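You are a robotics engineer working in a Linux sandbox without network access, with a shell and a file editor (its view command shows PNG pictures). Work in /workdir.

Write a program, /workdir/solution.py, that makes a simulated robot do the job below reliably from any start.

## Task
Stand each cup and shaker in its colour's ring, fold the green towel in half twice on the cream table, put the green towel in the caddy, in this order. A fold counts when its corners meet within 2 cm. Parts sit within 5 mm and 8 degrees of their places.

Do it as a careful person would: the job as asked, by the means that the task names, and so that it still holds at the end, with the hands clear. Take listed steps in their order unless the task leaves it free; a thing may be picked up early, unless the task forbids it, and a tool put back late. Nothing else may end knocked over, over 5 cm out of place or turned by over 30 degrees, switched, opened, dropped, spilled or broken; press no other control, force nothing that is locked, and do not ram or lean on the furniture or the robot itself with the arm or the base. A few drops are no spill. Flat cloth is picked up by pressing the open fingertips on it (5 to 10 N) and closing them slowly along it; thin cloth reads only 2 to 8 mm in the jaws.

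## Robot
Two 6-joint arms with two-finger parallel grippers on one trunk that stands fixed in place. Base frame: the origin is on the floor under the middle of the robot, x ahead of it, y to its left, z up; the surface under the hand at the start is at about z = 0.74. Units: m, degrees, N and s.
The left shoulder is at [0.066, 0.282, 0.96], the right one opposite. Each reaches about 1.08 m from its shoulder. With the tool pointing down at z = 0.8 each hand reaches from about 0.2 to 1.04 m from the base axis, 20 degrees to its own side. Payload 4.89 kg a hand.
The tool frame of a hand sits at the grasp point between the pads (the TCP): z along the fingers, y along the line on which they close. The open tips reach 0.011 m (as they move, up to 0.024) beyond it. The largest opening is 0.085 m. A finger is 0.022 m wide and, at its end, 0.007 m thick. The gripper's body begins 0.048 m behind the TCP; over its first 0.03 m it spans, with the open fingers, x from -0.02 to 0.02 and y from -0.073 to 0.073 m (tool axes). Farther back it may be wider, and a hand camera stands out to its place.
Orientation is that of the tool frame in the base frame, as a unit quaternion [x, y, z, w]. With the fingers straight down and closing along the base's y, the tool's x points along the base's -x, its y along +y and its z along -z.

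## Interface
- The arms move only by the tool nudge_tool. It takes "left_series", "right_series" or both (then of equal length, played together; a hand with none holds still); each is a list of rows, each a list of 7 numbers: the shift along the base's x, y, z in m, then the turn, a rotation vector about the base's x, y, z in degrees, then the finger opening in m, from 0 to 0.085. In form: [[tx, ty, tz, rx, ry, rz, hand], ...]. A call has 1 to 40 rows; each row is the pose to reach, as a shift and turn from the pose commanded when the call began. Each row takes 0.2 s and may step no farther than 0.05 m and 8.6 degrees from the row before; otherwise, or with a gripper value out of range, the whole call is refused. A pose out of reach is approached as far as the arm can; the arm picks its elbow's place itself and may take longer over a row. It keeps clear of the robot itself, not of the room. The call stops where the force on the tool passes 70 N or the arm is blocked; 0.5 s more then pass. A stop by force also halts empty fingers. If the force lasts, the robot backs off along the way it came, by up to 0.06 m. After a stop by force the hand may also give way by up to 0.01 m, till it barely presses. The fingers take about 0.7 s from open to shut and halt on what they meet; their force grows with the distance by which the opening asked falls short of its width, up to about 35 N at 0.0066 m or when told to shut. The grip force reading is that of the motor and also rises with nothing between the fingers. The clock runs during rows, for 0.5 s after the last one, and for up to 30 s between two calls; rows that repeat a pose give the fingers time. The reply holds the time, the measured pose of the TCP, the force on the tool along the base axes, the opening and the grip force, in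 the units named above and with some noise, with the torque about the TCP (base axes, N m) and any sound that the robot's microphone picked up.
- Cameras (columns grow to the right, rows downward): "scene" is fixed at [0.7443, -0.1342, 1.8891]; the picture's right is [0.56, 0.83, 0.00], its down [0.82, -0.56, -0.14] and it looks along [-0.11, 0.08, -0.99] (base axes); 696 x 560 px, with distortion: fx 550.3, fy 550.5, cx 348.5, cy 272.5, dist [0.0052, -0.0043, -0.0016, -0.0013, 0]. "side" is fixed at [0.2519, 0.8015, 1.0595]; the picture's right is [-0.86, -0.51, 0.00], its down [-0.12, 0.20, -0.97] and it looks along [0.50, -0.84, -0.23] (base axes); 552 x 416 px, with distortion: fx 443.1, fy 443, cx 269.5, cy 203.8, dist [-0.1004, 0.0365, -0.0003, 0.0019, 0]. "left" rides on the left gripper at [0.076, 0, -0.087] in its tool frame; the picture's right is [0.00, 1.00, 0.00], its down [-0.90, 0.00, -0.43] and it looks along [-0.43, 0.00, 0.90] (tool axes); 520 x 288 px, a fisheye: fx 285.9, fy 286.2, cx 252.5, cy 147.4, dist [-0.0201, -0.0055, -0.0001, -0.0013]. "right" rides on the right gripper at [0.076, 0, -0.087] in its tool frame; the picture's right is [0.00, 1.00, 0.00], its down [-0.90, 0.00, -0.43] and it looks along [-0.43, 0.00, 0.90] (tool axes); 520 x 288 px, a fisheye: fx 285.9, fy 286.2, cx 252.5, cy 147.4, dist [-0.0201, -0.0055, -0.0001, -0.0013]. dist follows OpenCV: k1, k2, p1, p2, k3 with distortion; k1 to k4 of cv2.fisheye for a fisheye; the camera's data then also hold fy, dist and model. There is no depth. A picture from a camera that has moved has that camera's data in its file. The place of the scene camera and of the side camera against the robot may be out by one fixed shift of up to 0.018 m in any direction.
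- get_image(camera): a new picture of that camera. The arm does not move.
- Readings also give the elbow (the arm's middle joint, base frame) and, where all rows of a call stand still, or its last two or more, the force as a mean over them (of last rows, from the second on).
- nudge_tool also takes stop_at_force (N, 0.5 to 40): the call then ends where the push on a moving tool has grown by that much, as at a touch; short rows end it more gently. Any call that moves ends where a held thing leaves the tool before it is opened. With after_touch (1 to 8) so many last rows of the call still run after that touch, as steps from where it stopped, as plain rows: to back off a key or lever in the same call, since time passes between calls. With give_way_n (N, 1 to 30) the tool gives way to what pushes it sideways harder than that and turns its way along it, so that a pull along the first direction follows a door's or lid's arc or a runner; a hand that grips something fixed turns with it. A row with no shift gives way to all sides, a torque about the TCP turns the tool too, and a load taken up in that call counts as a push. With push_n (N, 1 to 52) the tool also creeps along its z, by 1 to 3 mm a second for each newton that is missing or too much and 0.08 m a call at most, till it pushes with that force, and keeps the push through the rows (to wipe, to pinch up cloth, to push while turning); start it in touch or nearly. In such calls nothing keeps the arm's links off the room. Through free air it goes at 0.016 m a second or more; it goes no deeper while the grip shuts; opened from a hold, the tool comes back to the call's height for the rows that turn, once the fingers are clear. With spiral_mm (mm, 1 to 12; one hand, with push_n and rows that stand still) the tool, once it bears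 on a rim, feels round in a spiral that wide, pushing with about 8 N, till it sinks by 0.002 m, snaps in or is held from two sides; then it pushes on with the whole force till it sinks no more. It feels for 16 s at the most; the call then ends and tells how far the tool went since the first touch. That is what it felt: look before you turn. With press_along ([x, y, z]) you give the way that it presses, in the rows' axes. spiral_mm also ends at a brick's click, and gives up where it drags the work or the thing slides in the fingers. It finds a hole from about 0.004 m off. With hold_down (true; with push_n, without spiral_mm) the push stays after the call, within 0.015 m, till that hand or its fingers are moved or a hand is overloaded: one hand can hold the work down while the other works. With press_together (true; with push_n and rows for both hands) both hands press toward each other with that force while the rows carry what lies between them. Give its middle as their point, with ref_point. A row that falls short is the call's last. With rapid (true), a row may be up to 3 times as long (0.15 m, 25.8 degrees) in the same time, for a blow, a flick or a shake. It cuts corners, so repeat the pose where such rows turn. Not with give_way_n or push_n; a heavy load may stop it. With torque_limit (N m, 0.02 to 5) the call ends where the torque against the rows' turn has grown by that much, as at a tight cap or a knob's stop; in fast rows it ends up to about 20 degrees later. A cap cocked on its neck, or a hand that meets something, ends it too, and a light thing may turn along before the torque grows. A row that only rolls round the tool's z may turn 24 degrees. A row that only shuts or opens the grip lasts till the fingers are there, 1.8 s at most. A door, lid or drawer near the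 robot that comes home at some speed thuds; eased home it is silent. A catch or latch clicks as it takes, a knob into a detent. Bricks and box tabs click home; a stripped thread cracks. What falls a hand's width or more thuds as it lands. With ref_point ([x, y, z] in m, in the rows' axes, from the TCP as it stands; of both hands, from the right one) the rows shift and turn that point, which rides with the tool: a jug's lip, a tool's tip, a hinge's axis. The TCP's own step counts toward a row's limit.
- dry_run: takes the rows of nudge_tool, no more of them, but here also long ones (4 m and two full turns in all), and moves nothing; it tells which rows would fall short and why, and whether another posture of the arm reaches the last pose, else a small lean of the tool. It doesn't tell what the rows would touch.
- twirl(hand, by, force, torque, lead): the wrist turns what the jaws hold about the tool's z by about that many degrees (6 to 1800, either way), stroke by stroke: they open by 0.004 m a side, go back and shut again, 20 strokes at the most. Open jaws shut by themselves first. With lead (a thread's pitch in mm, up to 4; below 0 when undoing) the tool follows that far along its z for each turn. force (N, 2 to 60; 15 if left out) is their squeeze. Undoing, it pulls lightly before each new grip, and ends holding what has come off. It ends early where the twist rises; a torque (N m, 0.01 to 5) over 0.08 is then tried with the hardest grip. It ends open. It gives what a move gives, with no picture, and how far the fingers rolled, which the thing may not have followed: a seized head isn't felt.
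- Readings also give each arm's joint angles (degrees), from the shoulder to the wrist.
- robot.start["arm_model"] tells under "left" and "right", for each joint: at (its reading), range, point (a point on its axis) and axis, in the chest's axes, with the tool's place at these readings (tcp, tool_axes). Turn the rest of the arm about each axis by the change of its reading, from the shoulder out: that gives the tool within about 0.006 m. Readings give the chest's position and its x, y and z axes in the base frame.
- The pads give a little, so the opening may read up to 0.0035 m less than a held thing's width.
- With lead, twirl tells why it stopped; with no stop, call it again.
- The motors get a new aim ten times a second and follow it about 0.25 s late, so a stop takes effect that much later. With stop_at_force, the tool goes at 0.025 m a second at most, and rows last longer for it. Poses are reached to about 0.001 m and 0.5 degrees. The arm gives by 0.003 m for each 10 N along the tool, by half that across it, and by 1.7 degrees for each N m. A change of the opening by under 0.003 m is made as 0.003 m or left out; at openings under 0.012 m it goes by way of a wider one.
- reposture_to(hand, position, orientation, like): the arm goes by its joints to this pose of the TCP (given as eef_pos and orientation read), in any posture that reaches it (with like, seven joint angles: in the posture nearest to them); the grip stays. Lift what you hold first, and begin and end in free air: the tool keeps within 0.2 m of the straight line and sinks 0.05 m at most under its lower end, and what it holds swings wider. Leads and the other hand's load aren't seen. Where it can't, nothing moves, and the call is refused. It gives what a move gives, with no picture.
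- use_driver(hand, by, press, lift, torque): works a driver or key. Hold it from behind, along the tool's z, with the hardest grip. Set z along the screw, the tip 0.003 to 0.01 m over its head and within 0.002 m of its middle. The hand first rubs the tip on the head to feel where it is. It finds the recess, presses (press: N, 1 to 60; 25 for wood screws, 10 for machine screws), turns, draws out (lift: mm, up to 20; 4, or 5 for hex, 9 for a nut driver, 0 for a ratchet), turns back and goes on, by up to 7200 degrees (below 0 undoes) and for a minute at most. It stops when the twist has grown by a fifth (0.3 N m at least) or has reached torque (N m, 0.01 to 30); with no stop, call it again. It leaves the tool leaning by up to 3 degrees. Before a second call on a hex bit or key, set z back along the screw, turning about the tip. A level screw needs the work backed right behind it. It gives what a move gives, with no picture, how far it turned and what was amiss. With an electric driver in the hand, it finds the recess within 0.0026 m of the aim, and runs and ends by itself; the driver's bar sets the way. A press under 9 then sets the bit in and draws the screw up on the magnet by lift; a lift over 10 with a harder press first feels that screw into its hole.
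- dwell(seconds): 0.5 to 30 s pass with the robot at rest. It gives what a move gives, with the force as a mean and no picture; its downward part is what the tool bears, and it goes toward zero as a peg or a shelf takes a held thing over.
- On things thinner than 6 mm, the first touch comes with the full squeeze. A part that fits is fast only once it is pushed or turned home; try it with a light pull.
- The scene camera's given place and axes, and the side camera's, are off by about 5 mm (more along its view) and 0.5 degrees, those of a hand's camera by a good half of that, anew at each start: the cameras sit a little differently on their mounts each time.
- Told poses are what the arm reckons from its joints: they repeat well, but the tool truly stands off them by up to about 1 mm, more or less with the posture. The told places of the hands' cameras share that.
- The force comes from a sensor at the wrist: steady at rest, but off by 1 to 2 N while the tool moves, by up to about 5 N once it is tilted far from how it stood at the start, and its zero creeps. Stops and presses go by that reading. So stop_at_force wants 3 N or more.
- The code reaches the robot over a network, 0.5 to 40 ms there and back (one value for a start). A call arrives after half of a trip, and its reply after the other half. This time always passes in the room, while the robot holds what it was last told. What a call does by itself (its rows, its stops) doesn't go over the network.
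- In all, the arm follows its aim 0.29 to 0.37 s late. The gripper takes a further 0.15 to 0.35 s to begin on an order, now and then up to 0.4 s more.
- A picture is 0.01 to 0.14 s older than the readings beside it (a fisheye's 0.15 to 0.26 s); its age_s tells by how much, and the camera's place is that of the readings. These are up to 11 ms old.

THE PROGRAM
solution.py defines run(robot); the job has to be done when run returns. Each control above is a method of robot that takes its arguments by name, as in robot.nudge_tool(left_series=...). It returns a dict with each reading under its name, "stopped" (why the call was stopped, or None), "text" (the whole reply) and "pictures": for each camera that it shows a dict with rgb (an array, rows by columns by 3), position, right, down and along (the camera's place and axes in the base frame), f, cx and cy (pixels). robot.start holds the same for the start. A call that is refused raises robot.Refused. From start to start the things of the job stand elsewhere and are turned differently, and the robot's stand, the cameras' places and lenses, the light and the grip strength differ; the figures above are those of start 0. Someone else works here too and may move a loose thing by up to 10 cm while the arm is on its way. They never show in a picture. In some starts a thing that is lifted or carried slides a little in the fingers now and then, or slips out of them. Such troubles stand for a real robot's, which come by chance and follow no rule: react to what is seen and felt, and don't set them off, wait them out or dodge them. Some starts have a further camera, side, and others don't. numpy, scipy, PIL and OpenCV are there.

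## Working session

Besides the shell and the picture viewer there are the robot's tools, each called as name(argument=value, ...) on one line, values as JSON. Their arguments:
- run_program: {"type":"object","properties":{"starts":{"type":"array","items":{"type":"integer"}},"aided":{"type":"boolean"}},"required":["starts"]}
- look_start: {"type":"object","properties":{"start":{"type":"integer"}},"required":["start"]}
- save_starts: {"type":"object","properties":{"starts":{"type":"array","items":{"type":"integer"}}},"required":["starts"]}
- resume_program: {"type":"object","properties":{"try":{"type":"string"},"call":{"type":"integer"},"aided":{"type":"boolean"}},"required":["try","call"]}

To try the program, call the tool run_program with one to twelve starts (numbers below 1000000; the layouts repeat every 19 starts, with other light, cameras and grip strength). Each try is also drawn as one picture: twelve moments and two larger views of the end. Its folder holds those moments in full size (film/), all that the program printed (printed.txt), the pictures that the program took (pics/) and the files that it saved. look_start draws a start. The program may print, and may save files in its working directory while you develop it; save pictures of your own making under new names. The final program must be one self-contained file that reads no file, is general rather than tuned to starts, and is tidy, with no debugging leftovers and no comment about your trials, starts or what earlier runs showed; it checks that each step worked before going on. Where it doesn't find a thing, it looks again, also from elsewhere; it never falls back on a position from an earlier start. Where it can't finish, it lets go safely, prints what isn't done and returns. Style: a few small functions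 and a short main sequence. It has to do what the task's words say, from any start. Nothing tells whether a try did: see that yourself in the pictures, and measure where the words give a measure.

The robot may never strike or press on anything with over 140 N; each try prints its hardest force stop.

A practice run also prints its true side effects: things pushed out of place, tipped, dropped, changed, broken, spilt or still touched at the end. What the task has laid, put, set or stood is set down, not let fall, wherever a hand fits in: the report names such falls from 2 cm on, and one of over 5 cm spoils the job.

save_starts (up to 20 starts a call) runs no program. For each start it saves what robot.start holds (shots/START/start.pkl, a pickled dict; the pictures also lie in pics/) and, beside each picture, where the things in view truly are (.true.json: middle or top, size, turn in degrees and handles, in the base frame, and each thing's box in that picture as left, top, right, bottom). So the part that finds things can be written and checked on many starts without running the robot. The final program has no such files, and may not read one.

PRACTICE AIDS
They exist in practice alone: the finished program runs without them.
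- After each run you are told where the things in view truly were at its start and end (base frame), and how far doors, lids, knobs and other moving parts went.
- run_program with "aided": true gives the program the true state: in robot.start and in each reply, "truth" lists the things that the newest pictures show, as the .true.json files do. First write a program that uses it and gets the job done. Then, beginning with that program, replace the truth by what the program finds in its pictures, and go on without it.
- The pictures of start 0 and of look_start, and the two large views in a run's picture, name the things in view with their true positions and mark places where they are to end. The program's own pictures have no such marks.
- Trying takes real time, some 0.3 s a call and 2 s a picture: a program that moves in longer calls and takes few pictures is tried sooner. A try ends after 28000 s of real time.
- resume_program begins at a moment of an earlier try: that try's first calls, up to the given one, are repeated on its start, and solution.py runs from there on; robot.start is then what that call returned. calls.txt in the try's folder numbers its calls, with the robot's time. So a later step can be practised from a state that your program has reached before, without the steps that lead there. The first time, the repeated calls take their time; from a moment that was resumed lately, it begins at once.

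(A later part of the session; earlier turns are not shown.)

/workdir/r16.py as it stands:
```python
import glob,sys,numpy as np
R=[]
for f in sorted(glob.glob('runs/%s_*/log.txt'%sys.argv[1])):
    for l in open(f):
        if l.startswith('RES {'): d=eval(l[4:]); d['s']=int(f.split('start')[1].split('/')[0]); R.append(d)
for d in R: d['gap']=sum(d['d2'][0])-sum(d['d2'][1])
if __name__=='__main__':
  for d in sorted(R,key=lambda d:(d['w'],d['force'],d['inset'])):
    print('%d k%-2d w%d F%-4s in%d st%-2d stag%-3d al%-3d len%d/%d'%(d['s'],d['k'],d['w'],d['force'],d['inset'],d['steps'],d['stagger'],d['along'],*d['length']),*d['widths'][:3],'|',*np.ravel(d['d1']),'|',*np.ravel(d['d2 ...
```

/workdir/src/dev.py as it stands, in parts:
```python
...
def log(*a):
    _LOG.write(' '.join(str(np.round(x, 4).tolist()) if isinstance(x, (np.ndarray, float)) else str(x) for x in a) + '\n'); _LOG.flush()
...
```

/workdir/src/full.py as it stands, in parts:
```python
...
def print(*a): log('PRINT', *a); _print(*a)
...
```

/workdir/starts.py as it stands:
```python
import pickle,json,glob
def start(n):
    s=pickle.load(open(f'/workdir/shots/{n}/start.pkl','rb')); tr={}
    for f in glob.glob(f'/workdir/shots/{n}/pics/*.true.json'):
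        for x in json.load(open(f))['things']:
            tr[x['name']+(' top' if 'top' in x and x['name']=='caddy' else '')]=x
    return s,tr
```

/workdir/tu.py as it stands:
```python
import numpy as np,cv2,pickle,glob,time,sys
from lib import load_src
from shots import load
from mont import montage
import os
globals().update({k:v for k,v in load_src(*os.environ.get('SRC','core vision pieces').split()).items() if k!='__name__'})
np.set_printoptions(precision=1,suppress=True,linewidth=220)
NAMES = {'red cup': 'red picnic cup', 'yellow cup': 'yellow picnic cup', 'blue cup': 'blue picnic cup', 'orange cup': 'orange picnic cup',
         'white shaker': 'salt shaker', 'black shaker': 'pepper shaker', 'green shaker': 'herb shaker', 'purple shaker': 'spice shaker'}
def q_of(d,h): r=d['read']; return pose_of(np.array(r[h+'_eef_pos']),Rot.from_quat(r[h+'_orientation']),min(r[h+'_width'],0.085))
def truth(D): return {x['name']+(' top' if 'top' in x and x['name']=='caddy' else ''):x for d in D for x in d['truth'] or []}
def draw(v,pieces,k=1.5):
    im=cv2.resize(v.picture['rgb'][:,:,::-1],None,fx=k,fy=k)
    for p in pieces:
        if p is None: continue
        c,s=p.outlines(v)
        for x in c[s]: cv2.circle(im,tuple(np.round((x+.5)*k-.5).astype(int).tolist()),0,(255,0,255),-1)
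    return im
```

View /workdir/v/o.png

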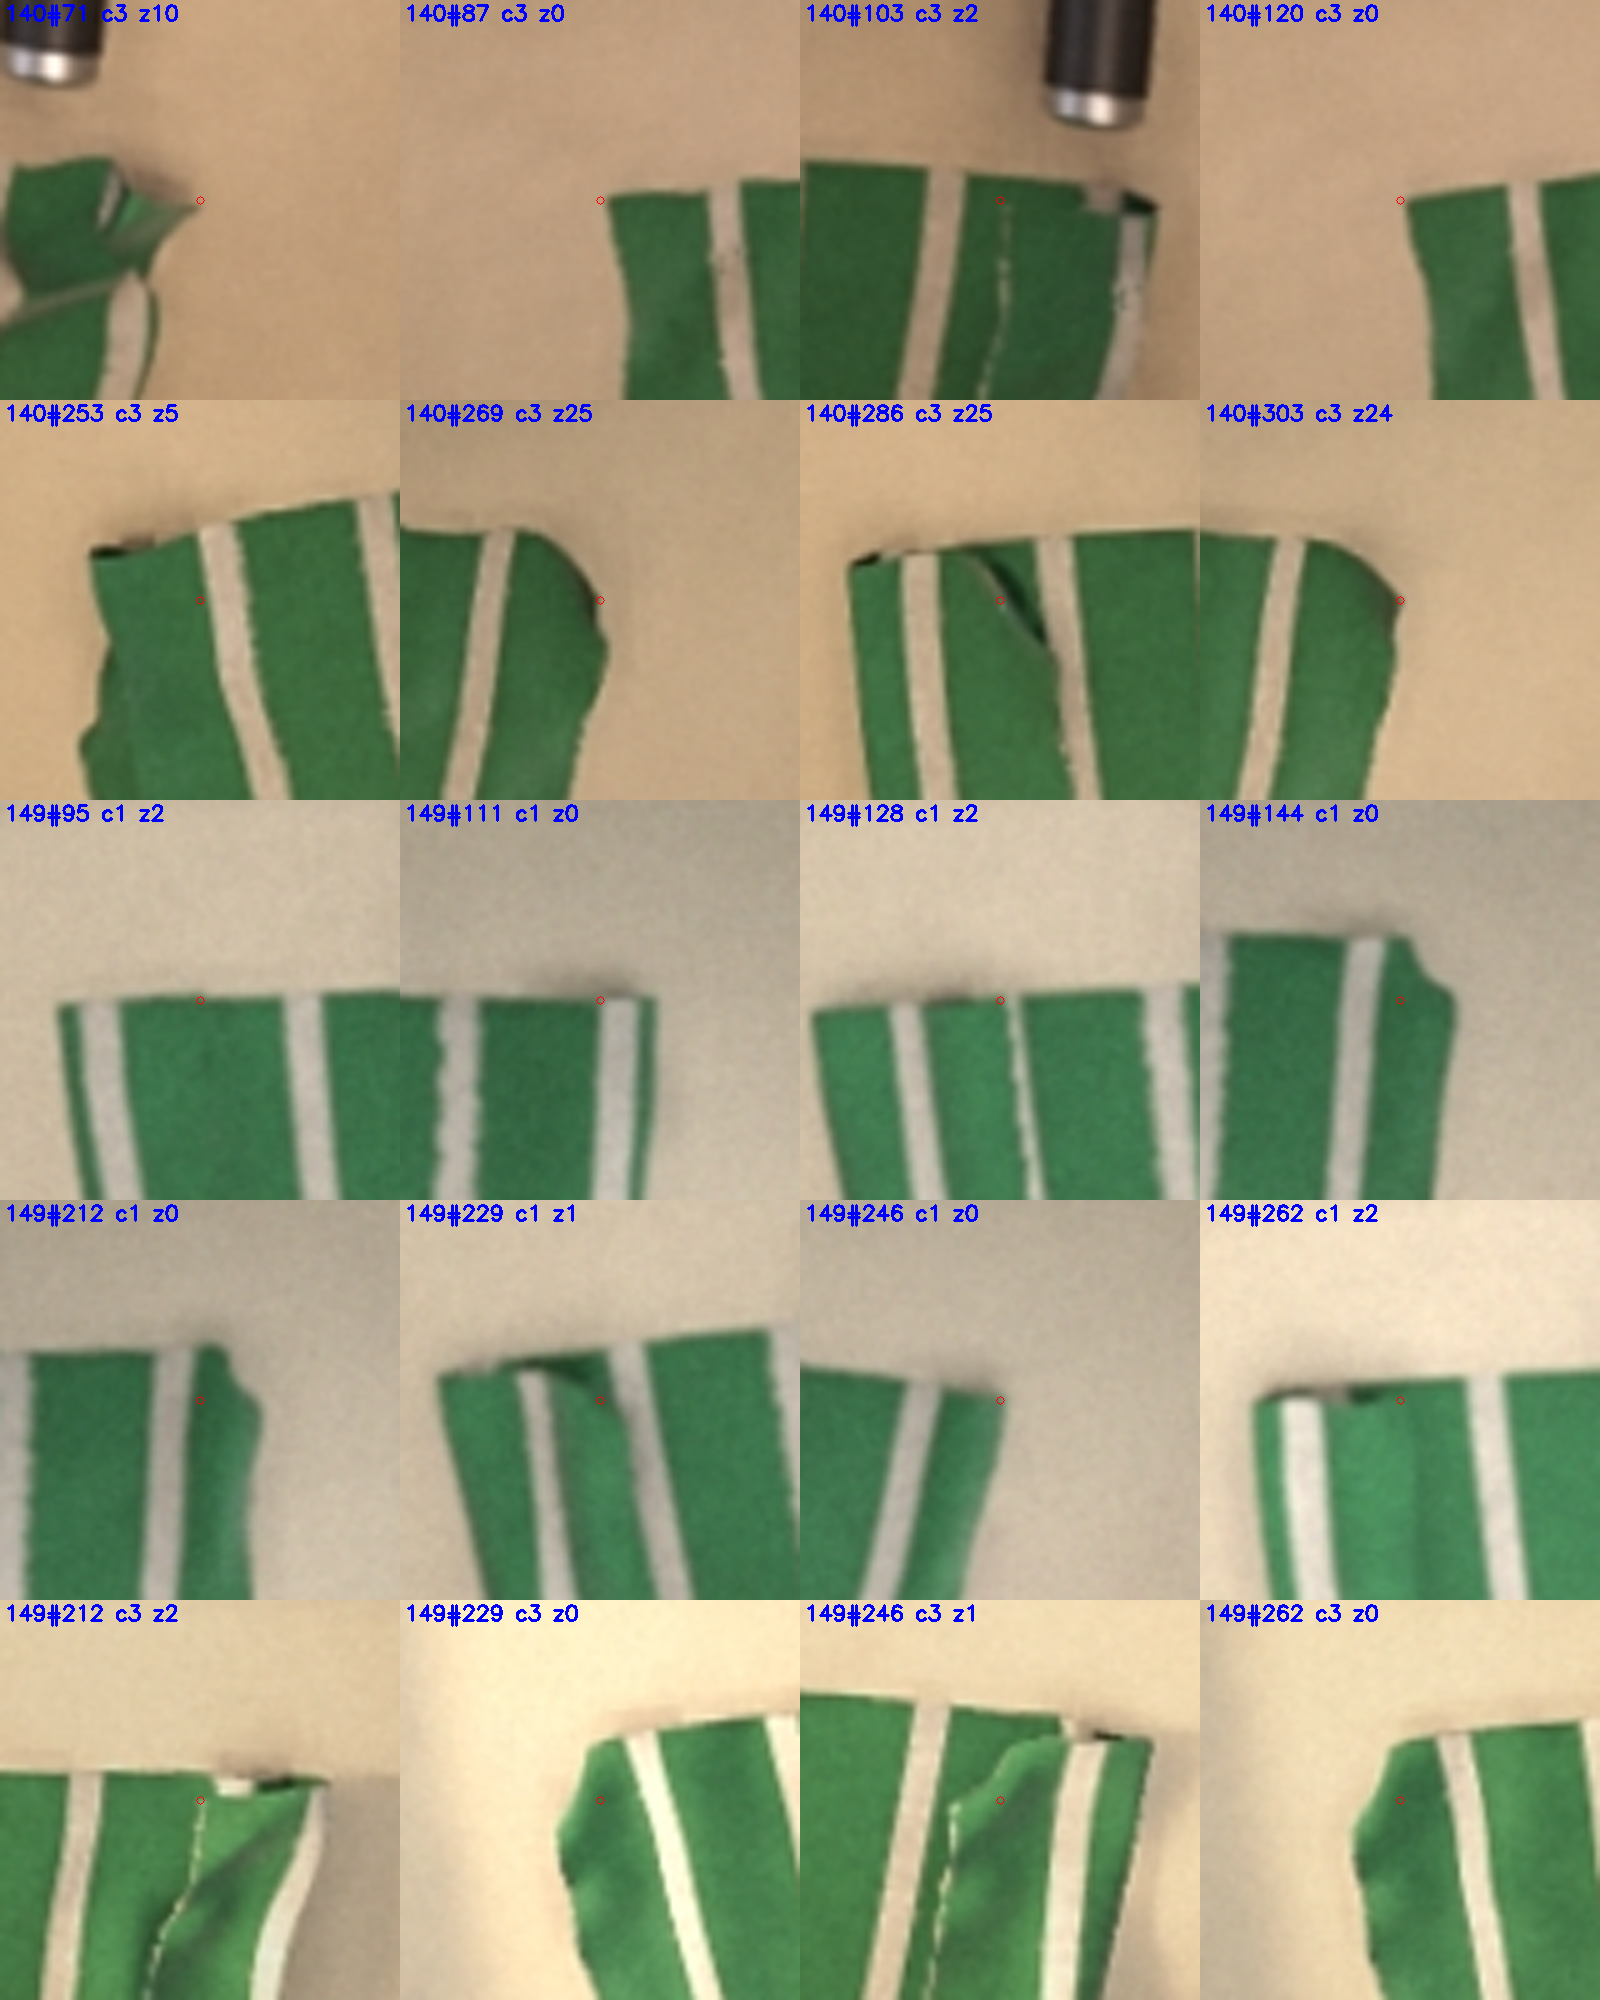

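```bash
cd /workdir && cat > cr.py <<'E'
import glob,re,sys,numpy as np
nums=lambda s:[float(x) for x in re.findall(r'-?\d+\.?\d*',s)]
for f in sorted(g for r in sys.argv[1:] for g in glob.glob('runs/%s_*/log.txt'%r)):
    spans=[];st=[];edge=None
    for l in open(f):
        if l.startswith('PRINT Try'): 
            if st: break
            spans=[('re',)]
        if l.startswith('NOTE span'): v=nums(l); spans.append((v[0],np.array(v[1:5]),np.array(v[5:9])))
        if l.startswith('STATE'):
            v=nums(l.split('area')[1]); st.append((int(l.split()[1]),v))
            if st[-1][0]==2: break
    re_=spans and spans[0]==('re',); spans=[s for s in spans if len(s)>1]
    if len(spans)<2 or not st: continue
    d,s=spans[-2],spans[-1]; dia={int(d[1].argmin()),int(d[2].argmin())}; sh={int(s[1].argmin()),int(s[2].argmin())}
    order=[*(dia&sh),*(sh-dia),*(dia-sh),*({0,1,2,3}-dia-sh)]
    dist=np.minimum(d[1],d[2]); dist2=np.minimum(s[1],s[2])
    out='%s%s n%d K/E/R/F=%s d%s'%(f.split('/')[1].replace('_start',' '),'*' if re_ else ' ',len(spans)-1,''.join(map(str,order)),[int(dist[order[0]]),int(dist2[order[1]]),int(dist[order[2]])])
    s0=[v for k,v in st if k==0]; s1=[v for k,v in st if k==1]; s2=[v for k,v in st if k==2]
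    def z(v): return ' '.join('%2d'%v[15+i] for i in order)
    v=s0[0]; KE,RF=(v[11],v[12]) if order[0] in (0,3) else (v[12],v[11])
    out+=' | S0 z %s KE %d RF %d to%d'%(z(v),KE,RF,len(s0))
    if s1: v=s1[0]; KF,ER=(v[9],v[10]) if order[0] in (0,1) else (v[10],v[9]); out+=' | S1 z %s KF %2d ER %2d'%(z(v),KF,ER)
    if s2: v=s2[0]; out+=' | S2 %d'%max(v[9:15])
    print(out)
E
python3 cr.py 027 028 029 030 031
```

```text
Traceback (most recent call last):
  File "/workdir/cr.py", line 15, in <module>
    d,s=spans[-2],spans[-1]; dia={int(d[1].argmin()),int(d[2].argmin())}; sh={int(s[1].argmin()),int(s[2].argmin())}
                                      ~~~~~~~~~~~^^
ValueError: attempt to get argmin of an empty sequence
```

```bash
cd /workdir && sed -i "s/if l.startswith('NOTE span'):/if l.startswith('NOTE span') and len(nums(l))==9:/" cr.py && python3 cr.py 026 027 028 029 030 031; grep -h 'NOTE span' runs/027_*/log.txt | head -3
```

```text
028 57  n1 K/E/R/F=3012 d[50, 51, 58] | S0 z  0  4  2  2 KE 339 RF 332 to2 | S1 z  0  0  2  0 KF  6 ER 14 | S2 17
028 59* n1 K/E/R/F=3012 d[35, 55, 59] | S0 z  0  0  2  2 KE 333 RF 336 to1 | S1 z  0  4  0  0 KF  8 ER  9 | S2 16
028 61  n1 K/E/R/F=1230 d[61, 54, 18] | S0 z  0  0  2  2 KE 333 RF 330 to2 | S1 z  0  1  6  0 KF  4 ER  7 | S2 165
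028 62* n1 K/E/R/F=3012 d[56, 54, 39] | S0 z  0  1  2  2 KE 334 RF 335 to1 | S1 z  1  5  0  0 KF  4 ER  7 | S2 14
028 64* n1 K/E/R/F=3012 d[61, 58, 52] | S0 z  6  2  2  1 KE 333 RF 331 to1 | S1 z  7  4  0  0 KF 11 ER  6 | S2 20
028 65  n1 K/E/R/F=3012 d[48, 57, 60] | S0 z  0  4  2  8 KE 333 RF 333 to2 | S1 z  0  0  4  0 KF 11 ER 17 | S2 268
028 67* n1 K/E/R/F=3012 d[56, 54, 52] | S0 z  4  7  2  6 KE 331 RF 336 to1 | S1 z  5  8  0  0 KF  5 ER 10 | S2 16
028 69* n1 K/E/R/F=3012 d[39, 53, 54] | S0 z  0  3  2  2 KE 333 RF 336 to1 | S1 z  0  5  0  0 KF  3 ER  7 | S2 210
028 70  n1 K/E/R/F=1230 d[50, 53, 62] | S0 z  0  1  2  2 KE 332 RF 334 to1 | S1 z  0  3  0  0 KF  9 ER  7
028 71* n1 K/E/R/F=0321 d[54, 60, 42] | S0 z  5 18  4 24 KE 317 RF 318 to4
028 73  n1 K/E/R/F=3012 d[63, 54, 38] | S0 z 11  0  2  3 KE 227 RF 202 to4
028 75* n1 K/E/R/F=0321 d[47, 56, 38] | S0 z  0  0  2  8 KE 177 RF 167 to4
029 101  n1 K/E/R/F=1230 d[35, 51, 27] | S0 z  3  7  0  0 KE 329 RF 337 to2 | S1 z  2  5  1  0 KF  3 ER  4 | S2 10
029 104  n1 K/E/R/F=3012 d[61, 54, 37] | S0 z 11  9  0  0 KE 325 RF 336 to2 | S1 z 10 10  0  0 KF 12 ER 12 | S2 14
029 108* n2 K/E/R/F=0321 d[59, 35, 42] | S0 z  2  2  2  0 KE 328 RF 331 to1 | S1 z  0  0  5  2 KF  8 ER 10
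029 111  n1 K/E/R/F=3012 d[65, 57, 45] | S0 z  3  5  6  0 KE 327 RF 333 to3 | S1 z  0  1  8  2 KF  4 ER  9 | S2 13
029 113  n1 K/E/R/F=2103 d[40, 68, 42] | S0 z  0  0  8  3 KE 253 RF 316 to4
029 76  n1 K/E/R/F=3012 d[47, 57, 64] | S0 z  0  1  2  1 KE 335 RF 334 to1 | S1 z  1  3  0  0 KF  3 ER  3 | S2 12
029 78  n1 K/E/R/F=3012 d[45, 57, 57] | S0 z  0 10  2  2 KE 331 RF 337 to1 | S1 z  1 11  1  0 KF 11 ER 11 | S2 155
029 81  n1 K/E/R/F=3012 d[57, 55, 53] | S0 z  0  0  1  8 KE 328 RF 334 to2 | S1 z  0  0  4  1 KF  8 ER  9 | S2 13
029 90  n3 K/E/R/F=1230 d[51, 31, 43] | S0 z  0  0  2  4 KE 332 RF 322 to1 | S1 z  2  0  0  0 KF  7 ER 72 | S2 10
029 91  n1 K/E/R/F=1230 d[59, 52, 59] | S0 z  0  0  2  4 KE 335 RF 334 to1 | S1 z  1  5  0  0 KF  4 ER  6 | S2 14
029 93  n1 K/E/R/F=3012 d[53, 53, 56] | S0 z  0  1  2  8 KE 332 RF 335 to3 | S1 z  0  5  0  0 KF  5 ER  5 | S2 15
029 96  n1 K/E/R/F=3012 d[53, 54, 57] | S0 z  2  3  0  0 KE 328 RF 336 to1 | S1 z  0  2  3  1 KF  3 ER  1 | S2 242
030 114  n1 K/E/R/F=3012 d[65, 56, 64] | S0 z  0  0  2  2 KE 335 RF 335 to1 | S1 z  2  2  0  0 KF  4 ER  5
030 115* n2 K/E/R/F=2103 d[40, 56, 40] | S0 z  3 13  7  2 KE 322 RF 332 to3
030 116  n1 K/E/R/F=3012 d[55, 56, 33] | S0 z  0  3  2  9 KE 335 RF 334 to1 | S1 z  1  7  0  0 KF  5 ER  8
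030 119  n1 K/E/R/F=3012 d[57, 56, 38] | S0 z  0  0  2  2 KE 332 RF 329 to1 | S1 z  2 12  0  0 KF  5 ER 25
030 120  n1 K/E/R/F=1230 d[45, 53, 44] | S0 z  0  5  5  3 KE 334 RF 325 to3 | S1 z  1 11  0  0 KF  2 ER 11
030 123  n1 K/E/R/F=3012 d[69, 57, 59] | S0 z  0  0  2  2 KE 334 RF 335 to1 | S1 z  2  5  0  0 KF  3 ER  6
030 124* n1 K/E/R/F=1230 d[47, 54, 50] | S0 z  0  8 21  0 KE 332 RF 291 to3
030 128  n1 K/E/R/F=3012 d[74, 56, 52] | S0 z  0  6  1  2 KE 331 RF 325 to4 | S1 z  0  3  1  0 KF 28 ER 17
030 129  n1 K/E/R/F=1230 d[51, 39, 63] | S0 z  0  1  3 12 KE 323 RF 318 to2 | S1 z  0  3  5 18 KF 19 ER  7
030 130* n3 K/E/R/F=3012 d[51, 51, 55] | S0 z  0  0  6  2 KE 331 RF 334 to1 | S1 z  2  2  1  0 KF  3 ER  5
030 131  n1 K/E/R/F=3012 d[28, 55, 38] | S0 z  0  1  2  7 KE 332 RF 332 to1 | S1 z  2  3  0  0 KF  7 ER  6
030 132  n1 K/E/R/F=0321 d[33, 53, 27] | S0 z 15  0 11  2 KE 327 RF 327 to1 | S1 z 15  3  3  0 KF 17 ER  7
031 140  n1 K/E/R/F=3012 d[41, 58, 56] | S0 z  0  5  2 10 KE 328 RF 330 to3 | S1 z  1  3  0  0 KF  2 ER  4 | S2 17
031 141  n1 K/E/R/F=3012 d[60, 56, 37] | S0 z  0  1  2  1 KE 333 RF 337 to1 | S1 z  1  3  0  0 KF  3 ER  6 | S2 27
031 142* n1 K/E/R/F=1230 d[57, 55, 43] | S0 z  0  4  5 14 KE 334 RF 329 to1 | S1 z  1  8  1  0 KF  4 ER 10 | S2 26
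031 143  n4 K/E/R/F=2103 d[60, 57, 65] | S0 z  6  0 19  2 KE 330 RF 322 to1 | S1 z  7  3  0  0 KF  9 ER  6 | S2 34
031 144  n1 K/E/R/F=3012 d[65, 57, 56] | S0 z 13  8  2  1 KE 329 RF 336 to1 | S1 z 12  9  0  0 KF 14 ER 10 | S2 42
031 145  n1 K/E/R/F=3012 d[42, 49, 39] | S0 z  1  0  2  0 KE 259 RF 324 to4
031 146  n1 K/E/R/F=1230 d[61, 55, 49] | S0 z  2  1  2  3 KE 332 RF 336 to1 | S1 z  3  4  0  0 KF  4 ER  5 | S2 29
031 147  n1 K/E/R/F=3012 d[81, 57, 51] | S0 z  2  3  0  0 KE 323 RF 336 to2 | S1 z  1  2  0  0 KF  5 ER  4 | S2 10
031 148  n1 K/E/R/F=1230 d[58, 45, 68] | S0 z 18  0  2 10 KE 325 RF 331 to3 | S1 z 13  4  0  0 KF 14 ER  5 | S2 14
031 149  n1 K/E/R/F=3012 d[55, 50, 55] | S0 z  0  0  2  6 KE 331 RF 336 to4
031 150  n1 K/E/R/F=3012 d[61, 56, 54] | S0 z  0  0  2  4 KE 332 RF 335 to1 | S1 z  2  2  0  0 KF  2 ER  6 | S2 25
031 151  n1 K/E/R/F=0321 d[38, 52, 36] | S0 z  1  1  0  0 KE 313 RF 333 to2 | S1 z  5  0  0  0 KF 14 ER  7 | S2 56
NOTE span 0.4736
NOTE span 0.272
NOTE span 0.4736
```

```bash
cd /workdir && python3 - <<'E'
import sys; sys.argv=['x','030']
from r16 import R
import numpy as np
for d in sorted(R,key=lambda d:(d['k'],d['w'])):
    if d['k']<=1 or d['w']==60 and d['k']<=3: print(d['s'],d['k'],'w',d['w'],'F',d['F'],'st',d['steps'],'M',d['M'],'share %.2f'%(d['M'][0]/(d['F'][0]*(d['w']+7)/2e3)),'t',d['t'],d['widths'],d['d1'])
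E
HALF=0.27 python3 tw.py 4 420 "s in (145,113,151,147) and 'lay_flat' in tag and len(cams)==2 and n<150 or s in (151,147) and tag.endswith('unroll') and n<150" '031_*' '029_*'
```

```text
114 0 w 40 F [4.7, 4.2] st 10 M [-0.007, 0.064] share -0.06 t 9.6 [3.6, 3.6, 3.6, 4.4] [[18, 18], [18, 18]]
123 0 w 40 F [10.5, 10.2] st 10 M [0.036, 0.206] share 0.15 t 8.1 [2.3, 2.3, 2.3, 5.2] [[18, 16], [18, 16]]
120 0 w 46 F [9.1, 10.7] st 4 M [0.018, 0.033] share 0.07 t 7.9 [6.8, 6.8, 6.8, 4.0] [[11, 23], [12, 23]]
131 0 w 46 F [10.3, 8.7] st 10 M [-0.015, -0.043] share -0.05 t 8.2 [6.3, 6.3, 6.3, 4.1] [[13, 23], [13, 21]]
116 0 w 51 F [9.9, 8.8] st 4 M [-0.057, 0.168] share -0.20 t 7.2 [4.7, 3.1, 3.1, 3.6] [[20, 19], [19, 16]]
119 0 w 51 F [4.9, 2.8] st 4 M [-0.035, 0.116] share -0.25 t 7.5 [2.1, 2.1, 2.1, 4.8] [[16, 17], [15, 16]]
130 0 w 51 F [9.5, 9.2] st 4 M [0.02, 0.084] share 0.07 t 7.4 [4.1, 1.9, 1.9, 4.8] [[18, 19], [17, 19]]
128 0 w 60 F [10.3, 9.2] st 4 M [0.034, -0.086] share 0.10 t 3.2 [11.1, 10.7, 10.7, 4.8] [[21, 25], [22, 23]]
129 0 w 60 F [3.9, 3.4] st 10 M [-0.089, -0.011] share -0.68 t 9.1 [5.3, 4.9, 4.9, 3.2] [[33, 21], [24, 20]]
132 0 w 60 F [8.4, 9.1] st 4 M [0.105, -0.028] share 0.37 t 7.5 [5.1, 4.8, 4.8, 5.1] [[31, 20], [25, 18]]
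116 1 w 40 F [4.4, 4.8] st 10 M [-0.009, 0.105] share -0.09 t 4.8 [4.4, 3.9, 3.9, 3.6] [[-1, 18], [1, 19]]
119 1 w 40 F [9.3, 10.2] st 10 M [-0.29, 0.066] share -1.33 t 8.1 [2.3, 2.1, 2.1, 2.7] [[15, 8], [15, -7]]
128 1 w 46 F [5.5, 4.5] st 4 M [-0.029, -0.051] share -0.20 t 7.9 [2.7, 2.7, 2.7, 2.7] [[0, 18], [0, 14]]
131 1 w 46 F [9.7, 9.1] st 10 M [-0.035, 0.08] share -0.14 t 8.0 [4.4, 4.4, 4.4, 2.2] [[13, 13], [13, 14]]
120 1 w 51 F [9.6, 9.2] st 10 M [-0.086, -0.012] share -0.31 t 4.1 [6.4, 6.0, 6.0, 4.0] [[10, 23], [10, 22]]
129 1 w 51 F [9.8, 9.0] st 4 M [-0.164, 0.054] share -0.58 t 8.4 [4.6, 4.6, 4.6, 4.6] [[13, 20], [10, 16]]
114 1 w 60 F [4.7, 5.4] st 10 M [0.021, -0.042] share 0.13 t 10.8 [11.2, 10.8, 10.8, 3.6] [[18, 20], [17, 13]]
123 1 w 60 F [4.4, 2.4] st 10 M [-0.022, 0.111] share -0.15 t 5.9 [3.6, 3.6, 3.6, 2.9] [[26, 14], [21, 14]]
130 1 w 60 F [4.2, 3.4] st 10 M [-0.087, -0.062] share -0.62 t 9.4 [4.8, 4.8, 4.8, 3.1] [[20, 22], [20, 16]]
132 1 w 60 F [10.3, 2.2] st 10 M [-0.065, 0.37] share -0.19 t 5.8 [16.8, 8.8, 8.8, 0.0] [[12, 20], [12, 17]]
123 2 w 60 F [9.0, 8.1] st 4 M [0.064, 0.212] share 0.21 t 8.2 [10.9, 10.4, 10.4, 3.1] [[21, 9], [17, 8]]
128 2 w 60 F [11.4, 12.3] st 4 M [0.309, -0.108] share 0.81 t 7.0 [3.6, 3.6, 3.6, 5.7] [[26, 21], [23, 21]]
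130 2 w 60 F [5.0, 3.8] st 10 M [0.063, 0.042] share 0.38 t 9.6 [4.8, 4.8, 4.8, 6.5] [[34, 2], [24, 3]]
114 3 w 60 F [4.6, 5.1] st 10 M [0.045, 0.06] share 0.29 t 10.0 [6.4, 6.0, 6.0, 1.6] [[13, 27], [12, 25]]
116 3 w 60 F [4.5, 5.1] st 10 M [-0.127, 0.17] share -0.84 t 9.6 [5.2, 4.7, 4.7, 2.9] [[1, 35], [0, 22]]
128 3 w 60 F [4.3, 4.5] st 4 M [0.083, -0.132] share 0.58 t 7.1 [4.4, 4.4, 4.4, 3.6] [[-3, 21], [-2, 9]]
17
```

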